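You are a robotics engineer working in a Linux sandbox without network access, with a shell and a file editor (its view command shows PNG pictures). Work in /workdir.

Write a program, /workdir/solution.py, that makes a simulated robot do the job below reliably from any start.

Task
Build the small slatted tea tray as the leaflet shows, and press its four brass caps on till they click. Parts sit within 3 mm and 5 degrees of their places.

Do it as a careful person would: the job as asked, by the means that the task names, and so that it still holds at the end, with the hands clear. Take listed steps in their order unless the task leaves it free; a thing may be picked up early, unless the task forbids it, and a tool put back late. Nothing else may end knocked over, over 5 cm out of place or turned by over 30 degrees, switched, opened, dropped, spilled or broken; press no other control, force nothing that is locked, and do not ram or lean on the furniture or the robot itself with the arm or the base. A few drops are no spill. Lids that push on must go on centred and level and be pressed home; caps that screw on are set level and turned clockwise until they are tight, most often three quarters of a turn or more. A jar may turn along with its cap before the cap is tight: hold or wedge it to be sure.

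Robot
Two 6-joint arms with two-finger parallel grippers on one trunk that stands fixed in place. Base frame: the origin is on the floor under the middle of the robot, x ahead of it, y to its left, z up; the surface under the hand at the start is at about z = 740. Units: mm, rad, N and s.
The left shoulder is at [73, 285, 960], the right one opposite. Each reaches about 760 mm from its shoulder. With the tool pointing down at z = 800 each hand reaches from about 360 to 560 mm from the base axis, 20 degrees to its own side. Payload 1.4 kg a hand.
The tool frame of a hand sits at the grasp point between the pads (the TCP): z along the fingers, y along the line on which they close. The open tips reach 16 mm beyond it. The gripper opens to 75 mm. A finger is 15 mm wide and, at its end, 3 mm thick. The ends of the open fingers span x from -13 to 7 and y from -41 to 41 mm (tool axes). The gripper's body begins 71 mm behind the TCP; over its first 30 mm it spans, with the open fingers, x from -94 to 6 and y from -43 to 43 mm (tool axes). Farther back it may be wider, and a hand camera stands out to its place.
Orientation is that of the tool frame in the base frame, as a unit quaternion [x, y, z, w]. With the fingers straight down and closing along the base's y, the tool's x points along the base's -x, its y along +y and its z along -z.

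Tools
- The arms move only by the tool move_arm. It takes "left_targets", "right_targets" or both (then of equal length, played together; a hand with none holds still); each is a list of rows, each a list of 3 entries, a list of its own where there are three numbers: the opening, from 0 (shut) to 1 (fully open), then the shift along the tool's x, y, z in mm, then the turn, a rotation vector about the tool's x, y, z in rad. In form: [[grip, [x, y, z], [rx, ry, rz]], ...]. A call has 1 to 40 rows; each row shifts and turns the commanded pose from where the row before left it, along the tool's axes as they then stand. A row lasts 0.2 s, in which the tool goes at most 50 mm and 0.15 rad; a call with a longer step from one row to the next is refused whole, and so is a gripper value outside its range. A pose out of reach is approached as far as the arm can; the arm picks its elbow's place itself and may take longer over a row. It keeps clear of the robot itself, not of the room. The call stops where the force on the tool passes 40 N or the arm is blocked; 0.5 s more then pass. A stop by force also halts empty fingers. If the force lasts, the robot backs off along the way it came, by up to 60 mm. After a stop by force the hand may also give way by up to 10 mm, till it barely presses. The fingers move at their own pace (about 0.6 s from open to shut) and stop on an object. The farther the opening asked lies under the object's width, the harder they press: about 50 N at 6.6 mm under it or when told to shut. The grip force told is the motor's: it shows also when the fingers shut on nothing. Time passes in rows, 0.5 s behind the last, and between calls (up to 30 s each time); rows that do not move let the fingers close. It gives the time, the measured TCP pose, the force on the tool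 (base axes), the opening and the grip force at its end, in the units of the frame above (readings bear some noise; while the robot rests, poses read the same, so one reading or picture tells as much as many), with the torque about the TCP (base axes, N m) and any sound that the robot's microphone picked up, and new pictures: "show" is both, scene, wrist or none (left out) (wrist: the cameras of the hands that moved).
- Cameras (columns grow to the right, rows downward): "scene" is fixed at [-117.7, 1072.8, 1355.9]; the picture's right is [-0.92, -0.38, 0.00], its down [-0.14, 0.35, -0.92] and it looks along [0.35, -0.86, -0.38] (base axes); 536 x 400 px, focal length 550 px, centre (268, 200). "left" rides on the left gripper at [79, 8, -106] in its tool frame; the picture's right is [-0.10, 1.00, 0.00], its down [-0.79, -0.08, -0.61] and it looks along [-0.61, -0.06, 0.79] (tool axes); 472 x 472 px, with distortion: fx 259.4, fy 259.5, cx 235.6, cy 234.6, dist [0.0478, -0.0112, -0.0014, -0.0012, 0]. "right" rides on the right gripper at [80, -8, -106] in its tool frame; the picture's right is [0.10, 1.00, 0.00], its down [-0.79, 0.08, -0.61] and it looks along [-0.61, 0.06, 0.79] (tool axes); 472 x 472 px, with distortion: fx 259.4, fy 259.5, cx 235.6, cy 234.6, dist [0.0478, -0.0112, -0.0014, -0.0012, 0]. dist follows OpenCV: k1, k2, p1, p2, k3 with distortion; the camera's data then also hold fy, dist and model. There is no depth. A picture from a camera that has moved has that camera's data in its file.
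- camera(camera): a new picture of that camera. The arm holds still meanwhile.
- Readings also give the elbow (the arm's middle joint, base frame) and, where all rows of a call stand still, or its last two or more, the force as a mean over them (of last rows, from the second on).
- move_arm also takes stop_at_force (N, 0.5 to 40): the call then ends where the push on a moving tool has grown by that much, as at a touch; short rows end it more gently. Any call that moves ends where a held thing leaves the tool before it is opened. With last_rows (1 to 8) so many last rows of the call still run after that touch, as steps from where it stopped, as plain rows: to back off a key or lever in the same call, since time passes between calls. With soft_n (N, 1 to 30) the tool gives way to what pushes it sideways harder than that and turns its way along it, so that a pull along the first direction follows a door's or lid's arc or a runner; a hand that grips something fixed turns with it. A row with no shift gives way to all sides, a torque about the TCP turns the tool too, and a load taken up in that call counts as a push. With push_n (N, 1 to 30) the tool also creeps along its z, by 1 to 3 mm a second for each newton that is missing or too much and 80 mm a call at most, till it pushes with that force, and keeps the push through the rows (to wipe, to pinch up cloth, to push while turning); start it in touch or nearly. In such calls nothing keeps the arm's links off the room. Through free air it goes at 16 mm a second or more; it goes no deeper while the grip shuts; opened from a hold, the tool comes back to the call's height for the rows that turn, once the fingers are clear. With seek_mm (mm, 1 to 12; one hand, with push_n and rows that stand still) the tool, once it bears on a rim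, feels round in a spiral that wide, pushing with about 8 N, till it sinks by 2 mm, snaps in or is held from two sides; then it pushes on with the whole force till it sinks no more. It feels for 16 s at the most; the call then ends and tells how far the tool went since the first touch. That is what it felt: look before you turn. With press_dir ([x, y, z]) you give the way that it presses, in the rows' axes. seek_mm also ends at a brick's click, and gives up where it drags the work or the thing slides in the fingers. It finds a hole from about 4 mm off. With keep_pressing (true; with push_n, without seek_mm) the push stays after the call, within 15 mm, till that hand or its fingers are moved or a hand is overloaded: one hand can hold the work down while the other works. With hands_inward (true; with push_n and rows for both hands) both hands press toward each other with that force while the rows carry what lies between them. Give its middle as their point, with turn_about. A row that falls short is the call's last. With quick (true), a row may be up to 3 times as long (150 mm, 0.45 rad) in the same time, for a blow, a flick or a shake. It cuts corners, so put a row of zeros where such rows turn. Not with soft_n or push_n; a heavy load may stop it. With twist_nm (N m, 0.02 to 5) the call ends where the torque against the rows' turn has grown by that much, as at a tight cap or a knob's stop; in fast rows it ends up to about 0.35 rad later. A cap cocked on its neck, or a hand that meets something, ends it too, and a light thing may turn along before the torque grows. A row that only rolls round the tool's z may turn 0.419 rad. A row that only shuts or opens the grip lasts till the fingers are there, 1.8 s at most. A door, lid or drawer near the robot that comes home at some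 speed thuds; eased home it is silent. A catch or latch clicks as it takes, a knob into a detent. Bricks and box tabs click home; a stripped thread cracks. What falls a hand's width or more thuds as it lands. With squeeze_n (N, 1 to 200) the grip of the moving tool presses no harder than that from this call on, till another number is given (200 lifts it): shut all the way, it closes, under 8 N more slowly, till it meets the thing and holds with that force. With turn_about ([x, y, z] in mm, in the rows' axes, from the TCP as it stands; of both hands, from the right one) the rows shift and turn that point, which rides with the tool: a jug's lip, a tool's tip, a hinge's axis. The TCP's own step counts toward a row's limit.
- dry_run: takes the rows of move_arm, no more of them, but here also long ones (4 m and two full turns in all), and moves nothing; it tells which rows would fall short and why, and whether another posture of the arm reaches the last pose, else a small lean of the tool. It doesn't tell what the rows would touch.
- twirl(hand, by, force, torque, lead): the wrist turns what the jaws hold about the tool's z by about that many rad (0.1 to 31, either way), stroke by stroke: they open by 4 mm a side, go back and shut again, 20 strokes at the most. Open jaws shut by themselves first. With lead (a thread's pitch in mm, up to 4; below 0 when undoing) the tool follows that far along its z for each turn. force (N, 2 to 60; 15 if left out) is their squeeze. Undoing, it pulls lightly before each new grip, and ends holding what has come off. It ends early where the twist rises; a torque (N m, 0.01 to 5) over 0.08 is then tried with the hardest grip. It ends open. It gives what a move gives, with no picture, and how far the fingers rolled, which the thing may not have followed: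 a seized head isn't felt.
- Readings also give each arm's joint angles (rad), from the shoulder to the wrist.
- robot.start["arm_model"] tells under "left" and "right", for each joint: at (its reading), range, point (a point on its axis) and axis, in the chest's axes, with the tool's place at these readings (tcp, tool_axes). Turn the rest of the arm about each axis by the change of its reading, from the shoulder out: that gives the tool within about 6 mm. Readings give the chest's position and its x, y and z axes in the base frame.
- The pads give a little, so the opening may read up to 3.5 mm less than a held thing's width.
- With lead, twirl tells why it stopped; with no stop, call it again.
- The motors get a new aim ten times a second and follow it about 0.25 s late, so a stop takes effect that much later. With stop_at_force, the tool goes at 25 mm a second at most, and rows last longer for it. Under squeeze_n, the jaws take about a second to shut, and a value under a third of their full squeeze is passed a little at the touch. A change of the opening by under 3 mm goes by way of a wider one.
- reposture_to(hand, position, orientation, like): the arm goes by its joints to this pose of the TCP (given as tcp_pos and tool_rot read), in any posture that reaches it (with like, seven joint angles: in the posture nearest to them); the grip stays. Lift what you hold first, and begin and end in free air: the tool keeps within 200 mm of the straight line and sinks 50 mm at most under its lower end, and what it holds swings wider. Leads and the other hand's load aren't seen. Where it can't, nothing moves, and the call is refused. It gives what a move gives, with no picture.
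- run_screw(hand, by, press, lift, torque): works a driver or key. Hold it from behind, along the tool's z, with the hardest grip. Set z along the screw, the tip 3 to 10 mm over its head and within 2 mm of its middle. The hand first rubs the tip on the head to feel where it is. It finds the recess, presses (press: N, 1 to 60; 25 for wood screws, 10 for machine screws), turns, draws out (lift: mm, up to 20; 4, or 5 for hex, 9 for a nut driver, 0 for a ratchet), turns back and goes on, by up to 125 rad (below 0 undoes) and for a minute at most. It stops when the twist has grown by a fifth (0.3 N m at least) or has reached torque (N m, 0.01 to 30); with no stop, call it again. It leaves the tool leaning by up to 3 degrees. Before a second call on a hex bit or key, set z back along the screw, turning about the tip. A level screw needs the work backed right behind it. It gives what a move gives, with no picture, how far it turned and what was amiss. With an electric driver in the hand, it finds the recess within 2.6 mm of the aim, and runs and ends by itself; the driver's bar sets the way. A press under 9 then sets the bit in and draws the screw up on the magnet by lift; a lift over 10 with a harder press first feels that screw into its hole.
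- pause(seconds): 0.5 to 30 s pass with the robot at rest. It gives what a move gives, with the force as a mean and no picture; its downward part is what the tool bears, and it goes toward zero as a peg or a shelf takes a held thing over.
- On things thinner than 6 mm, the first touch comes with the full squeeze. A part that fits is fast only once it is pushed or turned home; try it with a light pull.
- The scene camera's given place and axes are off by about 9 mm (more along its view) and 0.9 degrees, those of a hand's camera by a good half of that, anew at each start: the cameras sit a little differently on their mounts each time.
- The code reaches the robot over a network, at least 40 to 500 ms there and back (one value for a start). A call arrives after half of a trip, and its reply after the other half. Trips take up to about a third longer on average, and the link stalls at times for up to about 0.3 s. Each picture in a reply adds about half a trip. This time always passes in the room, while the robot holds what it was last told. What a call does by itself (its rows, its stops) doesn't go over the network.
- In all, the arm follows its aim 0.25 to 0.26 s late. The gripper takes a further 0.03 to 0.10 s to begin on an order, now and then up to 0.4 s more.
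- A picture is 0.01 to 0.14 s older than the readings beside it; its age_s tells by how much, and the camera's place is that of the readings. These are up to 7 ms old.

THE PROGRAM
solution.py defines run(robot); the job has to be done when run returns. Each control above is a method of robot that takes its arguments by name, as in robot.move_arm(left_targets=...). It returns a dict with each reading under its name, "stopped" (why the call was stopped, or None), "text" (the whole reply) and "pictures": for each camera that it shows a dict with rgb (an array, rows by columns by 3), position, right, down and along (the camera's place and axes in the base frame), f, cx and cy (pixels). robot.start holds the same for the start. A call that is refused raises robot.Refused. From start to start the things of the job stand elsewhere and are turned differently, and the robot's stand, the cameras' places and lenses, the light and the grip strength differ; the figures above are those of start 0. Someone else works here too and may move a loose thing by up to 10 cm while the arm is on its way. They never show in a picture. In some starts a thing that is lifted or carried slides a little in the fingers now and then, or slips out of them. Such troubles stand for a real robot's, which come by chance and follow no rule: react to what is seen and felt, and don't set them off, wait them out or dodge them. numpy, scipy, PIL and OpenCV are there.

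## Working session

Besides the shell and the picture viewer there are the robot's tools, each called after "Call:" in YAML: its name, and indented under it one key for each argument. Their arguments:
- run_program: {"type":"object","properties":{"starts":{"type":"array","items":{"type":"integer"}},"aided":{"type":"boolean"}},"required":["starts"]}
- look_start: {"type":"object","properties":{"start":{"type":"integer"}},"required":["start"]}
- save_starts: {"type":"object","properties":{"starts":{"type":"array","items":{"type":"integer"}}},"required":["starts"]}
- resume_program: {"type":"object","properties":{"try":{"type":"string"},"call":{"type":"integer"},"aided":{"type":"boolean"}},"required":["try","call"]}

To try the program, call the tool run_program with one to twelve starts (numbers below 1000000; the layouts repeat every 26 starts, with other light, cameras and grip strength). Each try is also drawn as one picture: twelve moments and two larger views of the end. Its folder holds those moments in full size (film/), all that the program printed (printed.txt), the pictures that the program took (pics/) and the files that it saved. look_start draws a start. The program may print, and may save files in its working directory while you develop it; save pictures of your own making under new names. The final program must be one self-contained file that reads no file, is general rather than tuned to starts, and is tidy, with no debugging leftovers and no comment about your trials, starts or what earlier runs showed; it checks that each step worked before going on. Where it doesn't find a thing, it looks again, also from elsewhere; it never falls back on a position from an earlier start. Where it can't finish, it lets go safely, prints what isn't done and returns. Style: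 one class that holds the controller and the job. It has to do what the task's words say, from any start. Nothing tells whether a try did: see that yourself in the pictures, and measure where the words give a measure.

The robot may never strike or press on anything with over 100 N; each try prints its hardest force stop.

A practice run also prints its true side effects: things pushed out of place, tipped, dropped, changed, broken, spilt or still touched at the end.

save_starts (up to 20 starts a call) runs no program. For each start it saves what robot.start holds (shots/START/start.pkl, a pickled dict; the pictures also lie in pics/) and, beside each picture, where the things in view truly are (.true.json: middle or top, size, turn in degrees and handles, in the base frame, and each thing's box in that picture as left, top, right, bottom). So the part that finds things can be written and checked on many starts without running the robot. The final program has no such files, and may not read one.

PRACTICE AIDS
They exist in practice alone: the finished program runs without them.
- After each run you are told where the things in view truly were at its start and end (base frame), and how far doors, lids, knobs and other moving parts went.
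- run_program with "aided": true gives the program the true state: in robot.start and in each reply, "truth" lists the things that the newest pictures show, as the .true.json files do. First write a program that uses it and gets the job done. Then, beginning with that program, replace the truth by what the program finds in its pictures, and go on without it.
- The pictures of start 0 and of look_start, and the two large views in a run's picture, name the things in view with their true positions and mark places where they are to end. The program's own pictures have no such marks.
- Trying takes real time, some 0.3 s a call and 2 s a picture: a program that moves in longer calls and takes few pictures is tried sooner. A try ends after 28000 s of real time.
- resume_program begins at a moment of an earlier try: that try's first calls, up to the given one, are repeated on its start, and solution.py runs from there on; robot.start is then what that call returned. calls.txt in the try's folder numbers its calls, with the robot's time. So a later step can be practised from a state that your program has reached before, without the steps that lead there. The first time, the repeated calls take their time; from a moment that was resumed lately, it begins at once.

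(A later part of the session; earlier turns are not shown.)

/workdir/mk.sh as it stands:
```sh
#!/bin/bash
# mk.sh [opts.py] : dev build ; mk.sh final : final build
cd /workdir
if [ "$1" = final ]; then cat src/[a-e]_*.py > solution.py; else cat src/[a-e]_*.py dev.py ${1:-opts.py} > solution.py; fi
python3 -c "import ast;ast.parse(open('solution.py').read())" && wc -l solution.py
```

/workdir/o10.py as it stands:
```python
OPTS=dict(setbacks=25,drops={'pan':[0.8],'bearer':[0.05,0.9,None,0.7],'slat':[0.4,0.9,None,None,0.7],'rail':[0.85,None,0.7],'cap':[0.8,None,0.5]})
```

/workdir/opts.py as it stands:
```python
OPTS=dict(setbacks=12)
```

```bash
cd /workdir && cat src/d_grips.py
```

```text
# ---------------------------------------------------------------- grips and seats

FULL_OPENING = 75.0
STAND = box((-200, 165), (-440, 440), (793, 861))  # the plate that carries the arms
STAND_FRONT = STAND[1, 0]
PAD = np.array([0.0, 0.0, 9.0])
LEANS = np.radians(np.arange(-36, 43, 6))
SIDES = np.radians([0] + [sign * side for side in (8, 16, 20, 24, 28, 32, 40) for sign in (1, -1)])

# Where the pads may take a part: x, y, the turn of the tool, the width there, the tips' height, and a price.
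HOLDS = {'frame': [(x, y, 0, 12, 30, 0) for x in (-30, 0, 30) for y in (-70, 70)]
         + [(x, 0, ROUND, 14, 30, 0.5) for x in (-107, 107)],
         'pan': [(0, 0, 0, 12, 8, 0), (0, 0, ROUND, 50, 8, 0.3)],
         'bearer': [(0, 0, 0, 10, 5, 0), (-21, 0, 0, 10, 5, 0.2), (-42, 0, 0, 10, 5, 1), (21, 0, 0, 10, 5, 2),
                    (-60, 0, 0, 10, 4, 8)],
         'slat': [(-25, 0, 0, 14, 7, 0), (-40, 0, 0, 14, 7, 0.5), (-75, 0, 0, 14, 7, 2.5), (0, 0, 0, 14, 7, 1.5),
                  (35, 0, 0, 14, 7, 4)],
         'rail': [(0, 0, 0, 24, 3, 0), (-20, 0, 0, 24, 3, 0.4), (20, 0, 0, 24, 3, 1)],
         'cap': [(0, 0, 0, 16, 4.8, 0)],
         'fallen bearer': [(0, 7, ROUND, 6, 1.5, 0), (0, 7, -ROUND, 6, 1.5, 0)]
         + [(x, 0, turn, 18, 2, 0) for x in (-40, 0, 40) for turn in (0, np.pi)],
         'fallen cap': [(2, 0, 0, 16, 2, 0), (2, 0, np.pi, 16, 2, 0)],
         'upturned cap': [(0, 0, 0, 16, 3, 0)]}


def hand_points(opening):
    """Points on the finger tips, and on the rest of the hand, in the tool's axes."""
    tips = [(5, 1.5, 14.3), (-8.4, 1.5, 11.4), (5, 4, 7), (-13, 3, 6), (6, 5, 0), (-18, 3, 0)]
    fingers = [(6, 7.5, -14), (-30, 5, -14), (6, 16, -36), (-22, 13, -36), (-49, 10, -36),
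               (6, 27, -61), (-32, 24, -61), (-70, 20, -61)]
    tips, fingers = [np.vstack([(np.array(points) + Y * opening / 2) * (1, sign, 1) for sign in (1, -1)])
                     for points in (tips, fingers)]
    body = [(x, y, -71) for x in (6, -27, -61, -94) for y in (-45, -15, 15, 45)]
    body += [(x, y, z) for x in (6, -94) for y in (-45, 45) for z in (-100, -130)]
    camera = [(x, y, z) for x, z in ((50, -100), (96, -93), (110, -111)) for y in (-30, 0, 30)]
    return tips, np.vstack([fingers, body, camera])


def jaws(width, height, side):
    """Where the open pads stand on their line, counted from the middle of a part's foot, and how much of it they catch.

    With a lean to the side, the lower finger comes down right beside the part so that the upper one gets over it.
    """
    sine, cosine = abs(np.sin(side)), np.cos(side)
    gap = 7 - 14 * sine
    low, high = 1.6 * sine - (width / 2 + gap) * cosine, width / 2 * cosine + (height - 5) * sine + 7
    return Record(middle=(low + high) / 2, opening=high - low, catch=(height - 1.6) * cosine - (width + max(gap, 0)) * sine)


def gripping_pose(x, y, turn, width, tip_height, height, lean, side):
    """The tool's pose in the axes of a part. With a lean to the side the part rolls into the closing pads."""
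    span, attitude = jaws(width, height, side), rotation(rotation(Z * turn)[:, 0] * side) @ tool_attitude(turn, lean)
    lowest = (hand_points(span.opening)[0] @ attitude.T)[:, 2].min()
    offset = np.r_[-(attitude @ PAD)[:2], max(tip_height - 16 * abs(np.sin(side)), 1) - lowest]
    closing = attitude[:, 1] * np.sign(attitude[2, 1])
    level = closing * (1, 1, 0)
    return pose(offset + (x, y, 0) + level * (span.middle - offset @ closing) / np.cos(side) ** 2, attitude)


def grips_of(kind):
    """All grips on a kind of part. Their tool poses are indexed by grip, lean to the side, and turn of the part.

    A part that lies the wrong way is turned with a grip that leans far one way now, and the other way afterwards.
    """
    count = 24 if SHAPES[kind].axis[2] ** 2 > 0.5 else 1 if kind in TURNED else 2
    turns = np.array([flat_pose(0, 0, 0, yaw) for yaw in np.arange(count) * 2 * np.pi / count])
    sides, height = SIDES[:1] if kind in ('frame', 'pan') else SIDES, SIZES[kind][2]
    holds = [(hold, lean) for hold in HOLDS[kind] for lean in LEANS]
    tools = np.array([[turns @ gripping_pose(*hold[:5], height, lean, side) for side in sides] for hold, lean in holds])
    catches = np.array([[jaws(hold[3], height, side).catch for side in sides] for hold, _ in holds])
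    grips = Record(tools=tools, turns=turns, widths=np.array([hold[3] for hold, _ in holds], float),
                   side_prices=np.where(catches > (8 if 'cap' in kind else 3.5), (sides / 0.2) ** 2, np.inf),
                   prices=np.array([hold[5] + ((lean - 0.05) / 0.4) ** 2 + 3 * max(lean, 0) * (kind == 'cap')
                                    for hold, lean in holds]))
    if kind in TURNED:
        after = (inverse(TURNED[kind][1]) @ tools[:, 0, 0])[:, 2, :3]
        lean = np.arctan2(-after[:, 0], -after[:, 2])
        excess = np.maximum(lean - LEANS[-1], LEANS[0] - lean)
        grips.turning = np.where((excess < 0.35) & (np.abs(after[:, 1]) < 0.1), (excess / 0.15) ** 2, np.inf)
    return grips


GRIPS = {kind: grips_of(kind) for kind in HOLDS}


def hooks_of(kind):
    """The tool's poses in the axes of a part with the shut fingers hooked over its top, to draw it along y."""
    _, width, height = SIZES[kind]
    attitudes = [rotation(-X * lean) @ DOWN @ rotation(Z * (flip + roll))
                 for lean in (0.7, 0.8, 0.9) for flip in (0, np.pi) for roll in (0, 0.35, -0.35)]
    return np.array([pose((0, -width / 2 - 8, height - 3), attitude) @ pose((3, 0, -14)) for attitude in attitudes])


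def make_seats():
    """The places of the parts in the frame, in the leaflet's order; entry is how far above its seat a part goes in.

    The outer slats come first: between the wall and a neighbour there is no room to open the fingers.
    """
    seats = [('pan', 0, 0, 7.5, 0, 38.5)]
    seats += [('bearer', x, 0, 23, ROUND, 23) for x in (POCKET_X, -POCKET_X)]
    seats += [('slat', 0, y, 32, 0, 14) for y in np.array([-2.5, 2.5, -1.5, 1.5, -0.5, 0.5]) * SLAT_PITCH]
    seats += [('rail', x, 0, RIM_HEIGHT, ROUND, 20) for x in (PIN_X, -PIN_X)]
    seats += [('cap', PIN_X * a, PIN_Y * b, RIM_HEIGHT + 12, 0, 8) for a, b in SIGNS]
    return [Record(kind=kind, place=flat_pose(x, y, z, yaw), entry=entry, filled=False, clicked=False, tries=0)
            for kind, x, y, z, yaw, entry in seats]


def tray_shape(seats):
    """The frame with the parts that are in it."""
    bare = SHAPES['frame']
    shapes = [bare] + [moved(SHAPES[seat.kind], seat.place) for seat in seats if seat.filled]
    return make_shape(bare.colour, [shape.pieces for shape in shapes if shape.colour == bare.colour],
                      np.vstack([shape.boxes for shape in shapes]), vivid=bare.vivid)


# The ways in which a part seen from afar may turn out to lie, each with a turn about the vertical.
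LIES = {'cap': [('cap', 0), ('upturned cap', 0)] + [('fallen cap', yaw) for yaw in np.arange(12) * np.pi / 6],
        'bearer': [('bearer', 0), ('fallen bearer', 0), ('fallen bearer', np.pi)]}


# A part that has fallen onto the tray: the kinds to look for, and how well one must account for what is seen there.
STRAYS = {'bearer': ['bearer', 'fallen bearer']}
STRAY_SCORES = {'pan': 0.25, 'bearer': 0.4, 'slat': 0.25, 'rail': 0.26, 'cap': 0.3}


def plain_kind(kind):
    return kind.split()[-1]


# How a part is felt into its seat, stage by stage. One bottom corner, the toe, leads. A stage gives the toe's offset
# from the seat's mouth (along, across, up), the part's roll and pitch in degrees, the force that the toe is to exert
# (along, across, up) and that of the other end (across, up). A tilted part has room to spare in a tight opening.
STIR = [(x, y, -2, 0, 0, 0, 0, -0.4, 0, -0.4) for x, y in ((0, 0), (2.5, 0), (0, 2.5), (-3, 0), (0, -2.5), (2.5, 0), (0, 0))]
ENTRIES = {'pan': [(-6, -6, -6, 7, 9, 0, 0, 0, 0, 0),
                   (2, -6, -6, 7, 8, 0.7, 0, 0, 0, 0),
                   (2, -5, -6, 7, 0, 0.7, 0, 0, 0, 0),
                   (0, 2, -6, 6, 0, 0, 0.5, 0, 0.5, 0),
                   (0, 2, -7, 0, 0, 0, 0.5, -0.3, 0.5, -0.3),
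                   (-2, 0, -10, 0, 0, 0, 0, -0.5, 0, -0.5),
                   (0, 0, -14, 0, 0, 0, 0, -0.5, 0, -0.5)],
           'bearer': [(-2.7, -3, -4.6, 20, 4, 0, 0, 0, 0, 0),
                      (-2.7, -3, -4.6, 20, 4, 0, 0, -0.7, 0, 0),
                      (1.5, -2.5, -4.6, 20, 4, 0, 0, -0.7, 0, 0),
                      (1.5, -2.5, -4.6, 20, 3, 1.7, 0, -0.7, 0, 0),
                      (1.5, -2.5, -4.6, 20, 0, 1.7, 0, -0.7, 0, -0.7),
                      (0.5, -0.5, -4.6, 20, 0, 0.7, 2.2, -0.8, 0.5, -0.8),
                      (0, -0.5, -4.6, 17, 0, 0.3, 0.7, -0.8, 2.4, -0.8),
                      (0, 0, -5, 12, 0, 0, 2, -0.8, 1, -0.8),
                      (0, 0, -5.5, 7, 0, 0, 1, -0.8, 2.2, -0.8),
                      (0, 0, -7, 0, 0, 0, 1.2, -1, 1.2, -1),
                      (0, 0, -11, 0, 0, 0, 0, -0.7, 0, -0.7)],
           'slat': [(-8, 0, -9, 0, 10, 0, 0, 0, 0, 0),
                    (2, 0, -9, 0, 9, 0.7, 0, 0, 0, 0),
                    (3, 0, -8, 0, 3, 0.7, 0, -0.2, 0, 0),
                    (2, 0, -8, 0, -1, 0.7, 0, -0.2, 0, -0.3),
                    (0, 0, -8.5, 0, 0, 0, 0, -0.4, 0, -0.4),
                    (0, 2.5, -9, 0, 0, 0, 0.3, -0.4, 0.3, -0.4),
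                    (0, -2.5, -10, 0, 0, 0, -0.3, -0.4, -0.3, -0.4),
                    (0, 0, -14, 0, 0, 0, 0, -0.8, 0, -0.8)],
           'rail': STIR + [(0, 0, -11, 0, 0, 0, 0, -0.7, 0, -0.7)],
           'cap': STIR + [(0, 0, -4, 0, 0, 0, 0, -0.8, 0, -0.8)]}
ENTERED = {'pan': 7.0, 'bearer': 5.5, 'slat': 10.0, 'rail': 5.5, 'cap': 2.0}

# After a miss, the aim is shifted in turn by these steps (along, across, up), as far as suits the part.
AIMS = np.array([(3.5, 0, -1.5), (-3.5, 0, 1.5), (0, 3, 0), (0, -3, 0), (6, 0, -2.5), (-6, 0, 2.5),
                 (3, 3, 0), (-3, -3, 0), (3, -3, 0), (-3, 3, 0)])
AIM_SHARES = {'pan': (0.5, 0.5, 1), 'bearer': (0.3, 0.3, 1), 'slat': (0, 0.7, 1), 'rail': (1, 0.7, 0), 'cap': (1, 1, 0)}


def corners_of(kind):
    length, width, height = SIZES[kind]
    return np.vstack([rectangle(length / 2, width / 2, z) for z in (0, height)])


def outline_of(kind):
    corners = corners_of(kind)
    return np.vstack([np.linspace(a, b, 9) for a, b in zip(corners[:4], corners[[1, 2, 3, 0]])])


def levelled(place):
    return flat_pose(*place[:3, 3], heading(place))


def grasping_pose(place, tools):
    """The tool's poses for grips on a part that may lie aslant: level, at the part's height there."""
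    return raised(levelled(place) @ tools, tools[..., :2, 3] @ place[2, :2])


def squared(hold, kind):
    """How a part that lay so in the tool's axes sits once the pads have closed on it."""
    height = SIZES[kind][2]
    middle, across = apply(hold, Z * height / 2), hold[1, :3]
    if len(GRIPS[kind].turns) > 2:
        hold = hold @ flat_pose(0, 0, 0, np.arctan2(-across[0], across[1]))
    axis = hold[:3, np.abs(hold[1, :2]).argmax()]
    axis = axis * np.sign(axis[1])
    matrix = rotation(unit(np.cross(axis, Y)) * np.arccos(min(axis[1], 1))) @ hold[:3, :3]
    return pose(middle * (1, 0, 1) - matrix[:, 2] * height / 2, matrix)


def turned_about(point, turn):
    return pose(point, rotation(turn)) @ pose(-point)


def relief(ground, things):
    """How high everything on the table stands: as it is, and broadened for sparse points to be checked against."""
    fine = np.float32(np.maximum(ground.fine, TABLE + ground.rise))
    for thing in things:
        for bounds in thing.shape.boxes:
            corners = apply(thing.place, box_corners(bounds))
            outline = cv2.convexHull(np.round((corners[:, :2] - ground.low) / CELL).astype(np.int32))
            top = cv2.fillConvexPoly(np.zeros_like(fine), outline, float(corners[:, 2].max()))
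            np.maximum(fine, top, out=fine)
    return Record(low=ground.low, fine=fine, broad=cv2.dilate(fine, disc(20)))


def clearance(heights, layer, tools, points):
    """How far the lowest of some points that ride with the tool stays above a layer of the relief."""
    points = riding(tools, points)
    return (points[..., 2] - cells(heights, layer, points)).min(-1)


def stand_gap(hand, joints, points):
    """How far some points that ride with the tool stay clear of the plate under the arms, as it is and as it reads."""
    points = np.concatenate([riding(forward(hand.root, joints), points), riding(tool_pose(hand, joints), points)], -2)
    outside = np.maximum(STAND[0] - points, points - STAND[1])
    return np.where(outside.max(-1) > 0, np.linalg.norm(np.maximum(outside, 0), axis=-1), outside[..., 0]).min(-1)


def resting(heights, kind, places):
    """The poses in which a part would rest on a relief at a stack of level places: flat, or with one end up."""
    length, width, _ = SIZES[kind]
    along = np.linspace(-0.48, 0.48, 24) * max(length * (length > 20), 2)
    levels = np.max([cells(heights, heights.fine, riding(places, np.outer(along, X) + Y * across))
                     for across in (-width / 4, width / 4)], 0)
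    grades = (levels[:, None, 12:] - levels[:, :12, None]) / (along[12:] - along[:12, None])
    middles = (levels[:, None, 12:] - grades * along[12:]).reshape(len(places), -1)
    grades = grades.reshape(middles.shape)[np.arange(len(places)), middles.argmax(1)]
    return raised(places, middles.max(1) - places[:, 2, 3]) @ poses(0, spin(Y, -np.arctan(grades)))


def scattered(kind, places, spread, random, count):
    """Some places, and many that lie near them."""
    turn = min(3 / SIZES[kind][0], 0.03)
    x, y, z, roll, pitch, yaw = (random.normal(size=(count, 6)) * (SIZES[kind][0] / 25, 2, 2, 0.05, turn, turn) * spread).T
    steps = poses(np.c_[x, y, z], spin(X, roll) @ spin(Y, pitch) @ spin(Z, yaw))
    return np.r_[places, places[random.integers(len(places), size=count)] @ steps]


def seek(news, heights, kind, frame, random):
    """The part on or against the frame that best accounts for what is new in some views."""
    x, y, yaw = random.uniform((-160, -120, -np.pi), (160, 120, np.pi), (32000, 3)).T
    crowd = resting(heights, kind, levelled(frame) @ poses(np.c_[x, y, 0 * x], spin(Z, yaw)))
    for scale, spread in ((3, 0), (3, 1.5), (1.6, 1), (1.6, 0.6), (0.8, 0.4), (0.8, 0.2)):
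        crowd = scattered(kind, crowd, spread, random, 8000 if spread else 0)
        line = riding(crowd, np.outer(np.linspace(-0.5, 0.5, 11) * SIZES[kind][0], X))
        touching = (np.abs(apply(inverse(frame), line)[..., :2]) < (118, 80)).all(2).any(1)
        crowd = crowd[touching & (np.median(line[..., 2] - cells(heights, heights.fine, line), 1) > -6)]
        scores = novelty_scores(news, SHAPES[kind], crowd, scale)
        crowd = crowd[np.argsort(-scores)[:200]]
    part = make_thing(kind, crowd[0])
    part.score, part.perch, part.aslant = scores.max(), inverse(frame) @ part.place, True
    part.doubt = doubt_of((SIZES[kind][0] / 30 + 1, 1.5, 2), (3, 1, 1))
    return part


def level_spots(ground, taken, kind, room, random, count=120):
    """Some places where a part would lie flat, on the table or on a board, clear of the cells that are taken."""
    length, width, _ = SIZES[kind]
    x, y, yaw = random.uniform((STAND_FRONT + 40, -450, -np.pi), (580, 450, np.pi), (20000, 3)).T[..., None]
    along, across = np.reshape(np.meshgrid(*[np.linspace(-size / 2, size / 2, int(size / 12) + 2)
                                             for size in (length, width)]), (2, -1))
    points = np.stack([x + along * np.cos(yaw) - across * np.sin(yaw), y + along * np.sin(yaw) + across * np.cos(yaw)], -1)
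    boards = cv2.blur(ground.boards.astype(np.float32), (11, 11))
    under = cells(ground, boards, points)
    level = (under.min(1) > 0.99) | (under.max(1) < 0.01)
    free = ~cells(ground, cv2.dilate(taken.astype(np.uint8), disc(2 * room)), points).any(1)
    return np.array([flat_pose(x[index, 0], y[index, 0], TABLE + BOARD[2] * under[index, 0], yaw[index, 0])
                     for index in np.flatnonzero(level & free)[:count]]).reshape(-1, 4, 4)


def sliding_ways(ground, start, random, count=40):
    """Some ways to slide the frame to the robot's front past the boards, each with the least gap on it."""
    length, width, _ = SIZES['frame']
    walls = (ground.boards | ground.other | ~ground.table) & ~covered(ground, start, length + 4, width + 4)
    room, outline = cv2.distanceTransform((~walls).astype(np.uint8), cv2.DIST_L2, 3) * CELL, outline_of('frame')
    ways = []
    for x, y, turn in random.uniform((360, -90, -0.7), (490, 90, 0.7), (6000, 3)):
        goal = flat_pose(x, y, start[2, 3], heading(start) + turn)
        if len(ways) < count and cells(ground, room, apply(goal, outline)).min() > 0:
            way = between(start, goal, 7)
            ways.append((way, min(cells(ground, room, apply(place, outline)).min() for place in way[1:])))
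            ways = [(way, gap) for way, gap in ways if gap > 0]
    return ways
```

```bash
cd /workdir && cat dev.py && ./mk.sh o10.py && cat lg.sh
```

```text
# ================================================================ DEV ONLY
import pickle, time as _t, traceback, builtins
np.set_printoptions(precision=1, suppress=True, linewidth=200)
LOG = open('log.txt', 'w')
D = Record(job=None, n=0, calls=0, views=[], opts={}, fits=[], odd=set(), setbacks=0, truth=None, tries={})
def log(*a):
    t = D.job.reply['time_s'] if D.job and D.job.reply else 0
    builtins.print(f'[{D.calls} {t:.0f}s]', *a, file=LOG, flush=True)
def print(*a, **k):
    log('PRINT', *a)
    if a and a[0] == 'Setback:':
        D.setbacks += 1
        import sys
        log('   at', ' < '.join(f'{f.name}:{f.lineno}' for f in traceback.extract_tb(sys.exc_info()[2])[::-1] if f.name not in ('g', 'f')))
    builtins.print(*a, **k)
def fmt(step): return f'{step[:3]} {np.degrees(step[3:])}'
def overlay(v, items):
    S = 2
    im = cv2.resize(np.clip(balanced(v.rgb)[..., ::-1], 0, 255).astype(np.uint8), None, fx=S, fy=S, interpolation=cv2.INTER_CUBIC)
    for it in items:
        e = visible_edges(v, *it)
        for u, o in zip(e.pixels, e.outline):
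            cv2.circle(im, tuple(((u + .5) * S * 16 - 8).astype(int)), 12, (0, 255, 0) if o else (255, 255, 0), -1, cv2.LINE_AA, 4)
    return im[:700]
def truth_near(kind, place):
    best = None
    mid = apply(place, Z * (33 if kind == 'frame' else SIZES[kind][2] / 2))
    for t in (D.truth or []):
        if plain_kind(kind) in t['name'] and 'board' not in t['name'] and 'centre' in t:
            d = mid - t['centre']
            if best is None or np.linalg.norm(d) < np.linalg.norm(best[0]): best = d, t
    return best
def vs_truth(kind, place):
    b = truth_near(kind, place)
    return '' if b is None else f'| err {b[0]}'
_observe = TrayBuilder.observe
def observe(view, thing, doubt, others, needed, margin=0.0):
    before = thing.place
    f = _observe(view, thing, doubt, others, needed, margin)
    import sys
    who = sys._getframe(1).f_code.co_name
    if hasattr(view, 'n') and who != 'examine':
        bl = [(inverse(view.camera @ f.place) @ o.place, o.shape.boxes + [[-margin], [margin]]) for o in others]
        if who != 'identify':
            if who != 'review' or not any(i[0] is thing.shape for i in view.items): view.items.append((thing.shape, f.place, bl))
            if not D.opts.get('quiet'): cv2.imwrite(f'v{view.n:03d}.jpg', overlay(view, view.items), [1, 85])
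            log(f'  v{view.n} {who[8:] if who.startswith('observe') else who} {thing.kind} mer {f.merit:.2f} sup {f.support:.2f} s{f.surprise} n {f.seen:.0f} moved', fmt(to_step(inverse(before) @ thing.place)), 'sd', np.sqrt(np.diag(thing.doubt))[:3], vs_truth(thing.kind, thing.place), '' if f.good else 'BAD')
        D.fits.append(Record(n=view.n, who=who, kind=thing.kind, before=before, place=view.camera @ f.place, doubt=doubt, others=[(o.kind if hasattr(o, 'kind') else 'frame', o.place) for o in others], merit=f.merit, filled=[s.filled for s in D.job.seats], errors=view.hand.errors))
    return f
TrayBuilder.observe = staticmethod(observe)
_view = TrayBuilder.view
def view(self, hand):
    v = _view(self, hand); D.n += 1; v.n = D.n; v.items = []
    D.truth = self.reply.get('truth')
    D.views.append(Record(n=v.n, png=cv2.imencode('.png', self.reply['pictures'][hand.name]['rgb'])[1], lens=v.lens, joints=v.joints, width=v.width, hand=hand.number, truth=D.truth, call=D.calls))
    return v
TrayBuilder.view = view
def wrap(name, before=None, after=None):
    f = getattr(TrayBuilder, name)
    def g(self, *a, **k):
        if before: before(self, *a, **k)
        r = f(self, *a, **k)
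        if after: after(self, r, *a, **k)
        return r
    setattr(TrayBuilder, name, g)
def a_play(s, r, hand, path, look=False, **k):
    if D.opts.get('moves') and s.heights is not None:
        g = tool_pose(hand, hand.goal)
        log(f'    play {len(path)} z {g[2,3]-TABLE:.1f} off', hand.tool[:3, 3] - g[:3, 3], 'q', (hand.joints - hand.goal) * 1e3, 'F', np.round(s.reply[hand.name + '_contact_force']), 'w', hand.width)
wrap('play', after=a_play)
def a_stock(s, r, *a):
    log('STOCK', ' '.join(f'{p.kind}{np.round(p.place[:3,3]).astype(int).tolist()}:{p.score:.2f}' for p in s.parts))
    log('frame', s.frame.place[:3, 3], np.degrees(heading(s.frame.place)).round(1))
    dump()
wrap('take_stock', after=a_stock)
def b_grasp(s, plan):
    A = plan.tool[:3, :3]
    log(f'GRASP {plan.part.kind} {plan.hand.name} cost {plan.costs.min() if hasattr(plan, "costs") else 0:.1f} direct {getattr(plan, "direct", None)} at', plan.part.place[:3, 3], 'tool', plan.tool[:3, 3], 'lean', np.degrees(np.arcsin(A[2, 0])).round(), 'side', np.degrees(np.arcsin(A[2, 1])).round())
wrap('grasp', before=b_grasp, after=lambda s, r, plan: log('  closed', plan.hand.width, 'hold', fmt(to_step(inverse(plan.tool @ np.eye(4)) @ inverse(plan.hand.hold)))))
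wrap('pick', after=lambda s, r, plan: log('  picked', r, 'tips', apply(inverse(plan.hand.hold), hand_points(plan.hand.width)[0])[:, 2].min().round(1)))
wrap('insert', before=lambda s, hand, seat, mouth: log('INSERT', seat.kind, seat.place[:3, 3], 'q', np.round(joints_for(hand, s.frame.place @ mouth @ inverse(hand.hold)), 2).tolist()), after=lambda s, r, *a: log('  inserted', r))
def a_enter(s, r, hand, mouth, aim, attempt):
    D.tries[hand.held.kind] = D.tries.get(hand.held.kind, 0) + 1
    log(f'  enter {hand.held.kind} #{attempt} shift', r[0], f'depth {r[1]:.1f}', 'F', np.round(s.reply[hand.name + '_contact_force']))
wrap('enter', after=a_enter)
wrap('lower', after=lambda s, r, hand, tool, h: log('  lowered', (hand.tool[:3, 3] - tool[:3, 3]), 'F', np.round(s.reply[hand.name + '_contact_force'])))
wrap('press', after=lambda s, r, hand, *a: log('  press', r))
wrap('release', before=lambda s, hand, seat: log('  release at', fmt(to_step(inverse(s.frame.place @ seat.place) @ hand.tool @ hand.hold))))
wrap('identify', after=lambda s, r, part: log('IDENTIFY', part.kind, part.place[:3, 3], np.degrees(heading(part.place)).round(), vs_truth(part.kind, part.place)))
wrap('rake', before=lambda s, plan: log('RAKE', plan.part.kind, plan.hand.name, plan.part.place[:3, 3], 'pull', plan.pull, 'tool z', plan.tool[:3, 2]), after=lambda s, r, plan: log('  raked', plan.part.place[:3, 3], vs_truth(plan.part.kind, plan.part.place)))
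wrap('put_down', before=lambda s, hand: log('PUT DOWN', hand.held.kind))
wrap('drag', before=lambda s, plan: log('DRAG to', plan.goal[:3, 3], np.degrees(heading(plan.goal)).round()))
wrap('review', after=lambda s, r, seat, *v: log('  REVIEW', seat.kind, seat.place[:3, 3], r, seat.filled))
_seek = seek
def seek(news, heights, kind, frame, random):
    p = _seek(news, heights, kind, frame, random)
    log(f'  seek {kind} {p.score:.2f} at', p.perch[:3, 3], np.degrees(heading(p.perch)).round(), 'tilt', np.degrees(np.arccos(p.perch[2, 2])).round(), vs_truth(kind, p.place))
    if not D.opts.get('quiet'):
        for new in news:
            v = new.view; v.items = [i for i in v.items if len(i) == 3] + [(p.shape, inverse(v.camera) @ p.place)]
            cv2.imwrite(f'v{v.n:03d}.jpg', overlay(v, v.items[-1:]), [1, 85])
    return p
_ns = novelty_scores
def novelty_scores(news, shape, places, scale):
    r = _ns(news, shape, places, scale)
    if len(places) == 301: log(f'  home {r.max():.2f}')
    return r
_insert = TrayBuilder.insert
def insert(s, hand, seat, mouth):
    todo = D.opts.get('drops', {}).get(seat.kind)
    share = todo.pop(0) if todo else None
    if share is None: return _insert(s, hand, seat, mouth)
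    joints = reachable(joints_for(hand, raised(s.frame.place @ mouth @ inverse(hand.hold), 45)))
    path = paced(s.route(hand, joints))
    s.play(hand, path[:max(1, int(len(path) * share))])
    log('INJECTED DROP', seat.kind, share, (hand.tool @ hand.hold)[:3, 3])
    s.set_opening(hand, hand.width + 5); hand.grip = 0.; s.play(hand, s.column(hand, tool_pose(hand, hand.goal), 0, 12))
    s.play(hand, [hand.goal] * 3); s.troubles = max(s.troubles - 1, -1) if 0 else s.troubles
    raise RuntimeError('injected')
TrayBuilder.insert = insert
wrap('mark', after=lambda s, r, seat, filled: log('MARK', seat.kind, seat.place[:3, 3], filled))
wrap('regain', before=lambda s, hand: log('REGAIN'))
wrap('look_round', before=lambda s: log('LOOK ROUND'))
_land = TrayBuilder.land
def land(s, hand, tool, *a, **k):
    D.landing = []
    r = _land(s, hand, tool, *a, **k)
    L = D.landing; D.landing = None
    log('    land', ' '.join(f'{e}' for e, q, t in L), 'q', L[-1][1], 'trim', np.round(hand.trim * 1e3).astype(int))
    if D.opts.get('moves'):
        for e, q, t in L: log('       ', e, q, t)
    return r
TrayBuilder.land = land
def a_play2(s, r, hand, path, look=False, **k):
    if getattr(D, 'landing', None) is not None and len(path) > 1:
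        D.landing.append((hand.tool[:3, 3] - tool_pose(hand, hand.goal)[:3, 3], np.round((hand.joints - hand.goal) * 1e3).astype(int), np.round(hand.trim * 1e3).astype(int)))
wrap('play', after=a_play2)
def checkpoint(s, *a, **k):
    if getattr(D, 'ground', None) is not s.ground:
        D.ground, D.ground_at = s.ground, D.calls
        pickle.dump(s.ground, open(f'ground{D.calls}.pkl', 'wb'))
    state = {k: v for k, v in vars(s).items() if k not in ('robot', 'ground', 'heights', 'reply')}
    pickle.dump((state, D.ground_at), open(f'ck{D.calls}.pkl', 'wb'))
wrap('fetch', before=checkpoint)
def restore(s, run, call):
    state, at = pickle.load(open(f'/workdir/runs/{run}/ck{call}.pkl', 'rb'))
    vars(s).update(state); s.ground = pickle.load(open(f'/workdir/runs/{run}/ground{at}.pkl', 'rb')); s.update_heights(); D.calls = call
class Spy:
    def __init__(s, r): s.r = r; s.start = r.start; s.Refused = r.Refused
    def __getattr__(s, n):
        def f(**k):
            D.calls += 1
            r = getattr(s.r, n)(**k)
            odd = [l for l in r['text'].splitlines() if not l.startswith(('left_', 'right_', 'time_s', 'chest', 'stopped')) and 'picture' not in l and 'joints allow' not in l]
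            odd = [l for l in odd if l not in D.odd or 'heard' in l]; D.odd.update(odd)
            if odd and n == 'move_arm': log('TEXT', ' | '.join(odd)[:200])
            if r.get('stopped'): log('STOP', n, r['stopped'])
            if n != 'move_arm': log('call', n, r['text'][:100].replace('\n', ' | '))
            return r
        return f
def dump():
    j = D.job
    hands = [Record(**{k: v for k, v in vars(h).items() if k != 'held'}) for h in j.hands]
    pickle.dump(dict(views=D.views, fits=D.fits, hands=hands), open('views.pkl', 'wb'))
def run(robot):
    global SETBACKS
    D.opts = OPTS
    SETBACKS = OPTS.get('setbacks', SETBACKS)
    D.job = job = TrayBuilder(Spy(robot))
    try:
        OPTS.get('main', TrayBuilder.build)(job)
    except Exception:
        log(traceback.format_exc()); builtins.print(traceback.format_exc()[-200:])
    dump()
    import resource; log('MEM', resource.getrusage(0).ru_maxrss // 1024, 'cpu', round(_t.process_time()))
    print('filled', ''.join(s.kind[0] if s.filled else '-' for s in job.seats), job.reply['time_s'], D.calls, D.tries)
2345 solution.py
#!/bin/bash
# lg.sh run_start [from to] : compact log
f=runs/$1/log.txt
grep -v " loose \| held \| frame frame\| review [a-z]* mer\| seat_views \|  land \|closed\|picked True\|inserted True\|MARK\|shows .* True" $f | cut -c1-${W:-150} | sed -n "${2:-1},${3:-400}p"
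```

Call:
run_program:
  starts: [0]
  aided: true

```text
start 0: the program ran to its end; ended at 945 s after 243 calls; force stops 0; side effects: none; picture: runs/035_start0/film.png
truly, at the start (base frame, mm): tea tray frame middle [441.0, -103.0, 773.0], turned -84.0 degrees; small drip pan middle [562.0, -403.0, 759.0], turned 12.0 degrees; tray slat middle [265.0, 170.0, 755.0], turned -90.0 degrees; tray slat middle [308.0, 170.0, 755.0], turned -90.0 degrees; tray slat middle [307.0, -70.0, 747.0], turned 83.0 degrees; tray slat middle [234.0, -84.0, 747.0], turned 88.0 degrees; tray slat middle [437.0, 170.0, 755.0], turned -90.0 degrees; tray slat middle [480.0, 170.0, 755.0], turned -90.0 degrees; notched bearer middle [521.0, 43.0, 749.0], turned -177.0 degrees; end rail middle [383.0, -360.0, 754.0], turned -90.0 degrees; notched bearer middle [360.0, 249.0, 757.0], turned 105.0 degrees; end rail middle [312.0, -261.0, 754.0], turned -89.0 degrees; brass cap middle [237.0, -506.0, 747.0], turned 118.0 degrees; brass cap middle [245.0, -228.0, 747.0], turned 47.0 degrees; brass cap middle [252.0, -285.0, 755.0], turned -160.0 degrees; brass cap middle [225.0, -425.0, 747.0], turned -180.0 degrees
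truly, at the end (base frame, mm): tea tray frame middle [441.0, -103.0, 773.0], turned -84.0 degrees; small drip pan middle [467.0, -187.0, 807.0], turned 85.0 degrees; tray slat middle [265.0, 170.0, 755.0], turned -90.0 degrees; tray slat middle [308.0, 170.0, 755.0], turned -90.0 degrees; tray slat middle [307.0, -70.0, 747.0], turned 83.0 degrees; tray slat middle [234.0, -84.0, 747.0], turned 88.0 degrees; tray slat middle [437.0, 170.0, 755.0], turned -90.0 degrees; tray slat middle [480.0, 170.0, 755.0], turned -90.0 degrees; notched bearer middle [521.0, 43.0, 749.0], turned -177.0 degrees; end rail middle [383.0, -360.0, 754.0], turned -90.0 degrees; notched bearer middle [360.0, 249.0, 757.0], turned 105.0 degrees; end rail middle [312.0, -261.0, 754.0], turned -89.0 degrees; brass cap middle [237.0, -506.0, 747.0], turned 118.0 degrees; brass cap middle [252.0, -285.0, 755.0], turned -160.0 degrees; brass cap middle [225.0, -425.0, 747.0], turned -180.0 degrees; checked towel middle [344.0, 550.0, 762.0], its own corners [[252.0, 649.0, 771.0], [252.0, 443.0, 774.0], [439.0, 456.0, 746.0], [450.0, 667.0, 746.0]], 36% lying open
Setback: injected
Setback: no pan is in sight
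Setback: no hand can take a pan to its seat
Setback: no hand can take a pan to its seat
Setback: no hand can take a pan to its seat
Setback: no pan is in sight
Setback: no hand can take a pan to its seat
Setback: no pan is in sight
Not done. Still to be set in: pan, bearer, bearer, slat, slat, slat, slat, slat, slat, rail, rail, cap, cap, cap, cap
filled --------------- 944.6 243 {}
```

```bash
cd /workdir && W=200 ./lg.sh 035_start0 1 60
```

```text
[50 148s] STOCK pan[569, -406, 743]:0.94 slat[307, 171, 746]:1.07 slat[308, -70, 740]:1.07 rail[313, -262, 747]:1.05 slat[263, 171, 746]:1.05 slat[441, 173, 748]:1.04 slat[234, -85, 739]:1.00 bearer[3
[50 148s] frame [ 442.5 -103.   740.4] 95.6
[50 148s] GRASP pan right cost 0.2 direct True at [ 568.8 -406.4  743.2] tool [-1.9  0.  23. ] lean -12.0 side 0.0
[62 190s] INJECTED DROP pan 0.8 [ 481.2 -196.9  833.2]
[65 194s] PRINT Setback: injected
[65 194s]    at insert:2287 < fetch:2095 < fill_seats:2124 < build:2141
[67 196s] LOOK ROUND
[86 262s] STOCK slat[307, 171, 746]:1.07 rail[313, -263, 747]:1.06 slat[263, 171, 746]:1.05 slat[441, 173, 748]:1.04 slat[308, -73, 738]:1.03 slat[233, -85, 739]:1.00 rail[386, -363, 747]:0.93 bearer[
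[86 262s] frame [ 443.1 -102.1  739.3] 95.4
[91 297s]   REVIEW pan [0.  0.  7.5] False False
[91 297s] PRINT Setback: no pan is in sight
[91 297s]    at fill_seats:2123 < build:2141
[92 300s] LOOK ROUND
[111 366s] STOCK slat[306, 171, 746]:1.07 slat[263, 171, 746]:1.06 rail[312, -262, 747]:1.06 slat[441, 173, 748]:1.05 slat[308, -73, 738]:1.03 slat[233, -85, 739]:1.00 rail[386, -363, 747]:0.95 bearer
[111 366s] frame [ 441.8 -104.   738.9] 95.4
[116 402s]   seek pan 0.54 at [-87.9 -19.9  56.1] -10.0 tilt 17.0 | err [ 0.5 -0.4 -1. ]
[116 402s]   home -0.13
[116 402s]   REVIEW pan [0.  0.  7.5] True False
[116 402s] PRINT Setback: no hand can take a pan to its seat
[116 402s]    at plan_rake:1742 < fetch:2083 < lay_strays_flat:2117 < account_for_parts:2113 < build:2137
[117 406s] LOOK ROUND
[136 473s] STOCK slat[307, 171, 746]:1.07 rail[313, -262, 747]:1.06 slat[263, 171, 746]:1.06 slat[308, -72, 738]:1.05 slat[440, 173, 748]:1.02 slat[233, -85, 739]:1.01 rail[385, -365, 746]:0.95 bearer
[136 473s] frame [ 441.9 -103.4  738.2] 95.6
[141 510s]   seek pan 0.40 at [-90.  -25.8  46. ] -9.0 tilt 12.0 | err [  7.1  -2.7 -11.5]
[141 510s]   home -0.21
[141 510s]   REVIEW pan [0.  0.  7.5] True False
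[141 510s] PRINT Setback: no hand can take a pan to its seat
[141 510s]    at plan_rake:1742 < fetch:2083 < lay_strays_flat:2117 < account_for_parts:2113 < build:2137
[142 514s] LOOK ROUND
[161 580s] STOCK slat[307, 171, 745]:1.07 slat[263, 171, 746]:1.06 rail[312, -263, 747]:1.06 slat[441, 174, 748]:1.04 slat[308, -73, 738]:1.03 slat[233, -85, 739]:1.00 rail[386, -363, 747]:0.93 bearer
[161 580s] frame [ 443.4 -101.7  739.4] 95.5
[166 617s]   seek pan 0.48 at [-89.7 -20.8  45.4] -12.0 tilt 11.0 | err [  3.9  -0.8 -10.9]
[166 617s]   home -0.13
[166 617s]   REVIEW pan [0.  0.  7.5] True False
[166 617s] PRINT Setback: no hand can take a pan to its seat
[166 617s]    at plan_rake:1742 < fetch:2083 < lay_strays_flat:2117 < account_for_parts:2113 < build:2137
[167 620s] LOOK ROUND
[186 687s] STOCK slat[307, 171, 746]:1.07 slat[263, 171, 746]:1.06 rail[313, -262, 747]:1.06 slat[440, 174, 748]:1.06 slat[308, -72, 738]:1.05 slat[234, -85, 740]:0.99 rail[386, -363, 747]:0.93 bearer
[186 687s] frame [ 442.3 -103.5  738.7] 95.5
[191 722s]   REVIEW pan [0.  0.  7.5] False False
[191 722s] PRINT Setback: no pan is in sight
[191 722s]    at fill_seats:2123 < build:2141
[192 725s] LOOK ROUND
[211 791s] STOCK slat[307, 171, 746]:1.07 slat[263, 171, 746]:1.06 rail[313, -262, 747]:1.06 slat[308, -72, 738]:1.05 slat[441, 173, 747]:1.04 slat[234, -85, 739]:1.01 rail[386, -363, 747]:0.95 bearer
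[211 791s] frame [ 442.4 -103.3  738.5] 95.5
[216 828s]   seek pan 0.50 at [-88.5 -19.6  57.1] -11.0 tilt 19.0 | err [ 1.   0.3 -0.5]
[216 828s]   home -0.12
[216 828s]   REVIEW pan [0.  0.  7.5] True False
[216 828s] PRINT Setback: no hand can take a pan to its seat
[216 828s]    at plan_rake:1742 < fetch:2083 < lay_strays_flat:2117 < account_for_parts:2113 < build:2137
[217 831s] LOOK ROUND
[236 898s] STOCK slat[306, 170, 746]:1.07 rail[313, -262, 747]:1.06 slat[263, 170, 746]:1.06 slat[308, -73, 738]:1.05 slat[441, 173, 747]:1.04 slat[233, -85, 739]:1.00 rail[386, -364, 747]:0.94 bearer
[236 898s] frame [ 443.2 -101.7  739.4] 95.5
[241 935s]   REVIEW pan [0.  0.  7.5] False False
[241 935s] PRINT Setback: no pan is in sight
[241 935s]    at fill_seats:2123 < build:2141
[243 945s] PRINT Not done. Still to be set in: pan, bearer, bearer, slat, slat, slat, slat, slat, slat, rail, rail, cap, cap, cap, cap
[243 945s] MEM 500 cpu 129
[243 945s] PRINT filled --------------- 944.6 243 {}
```

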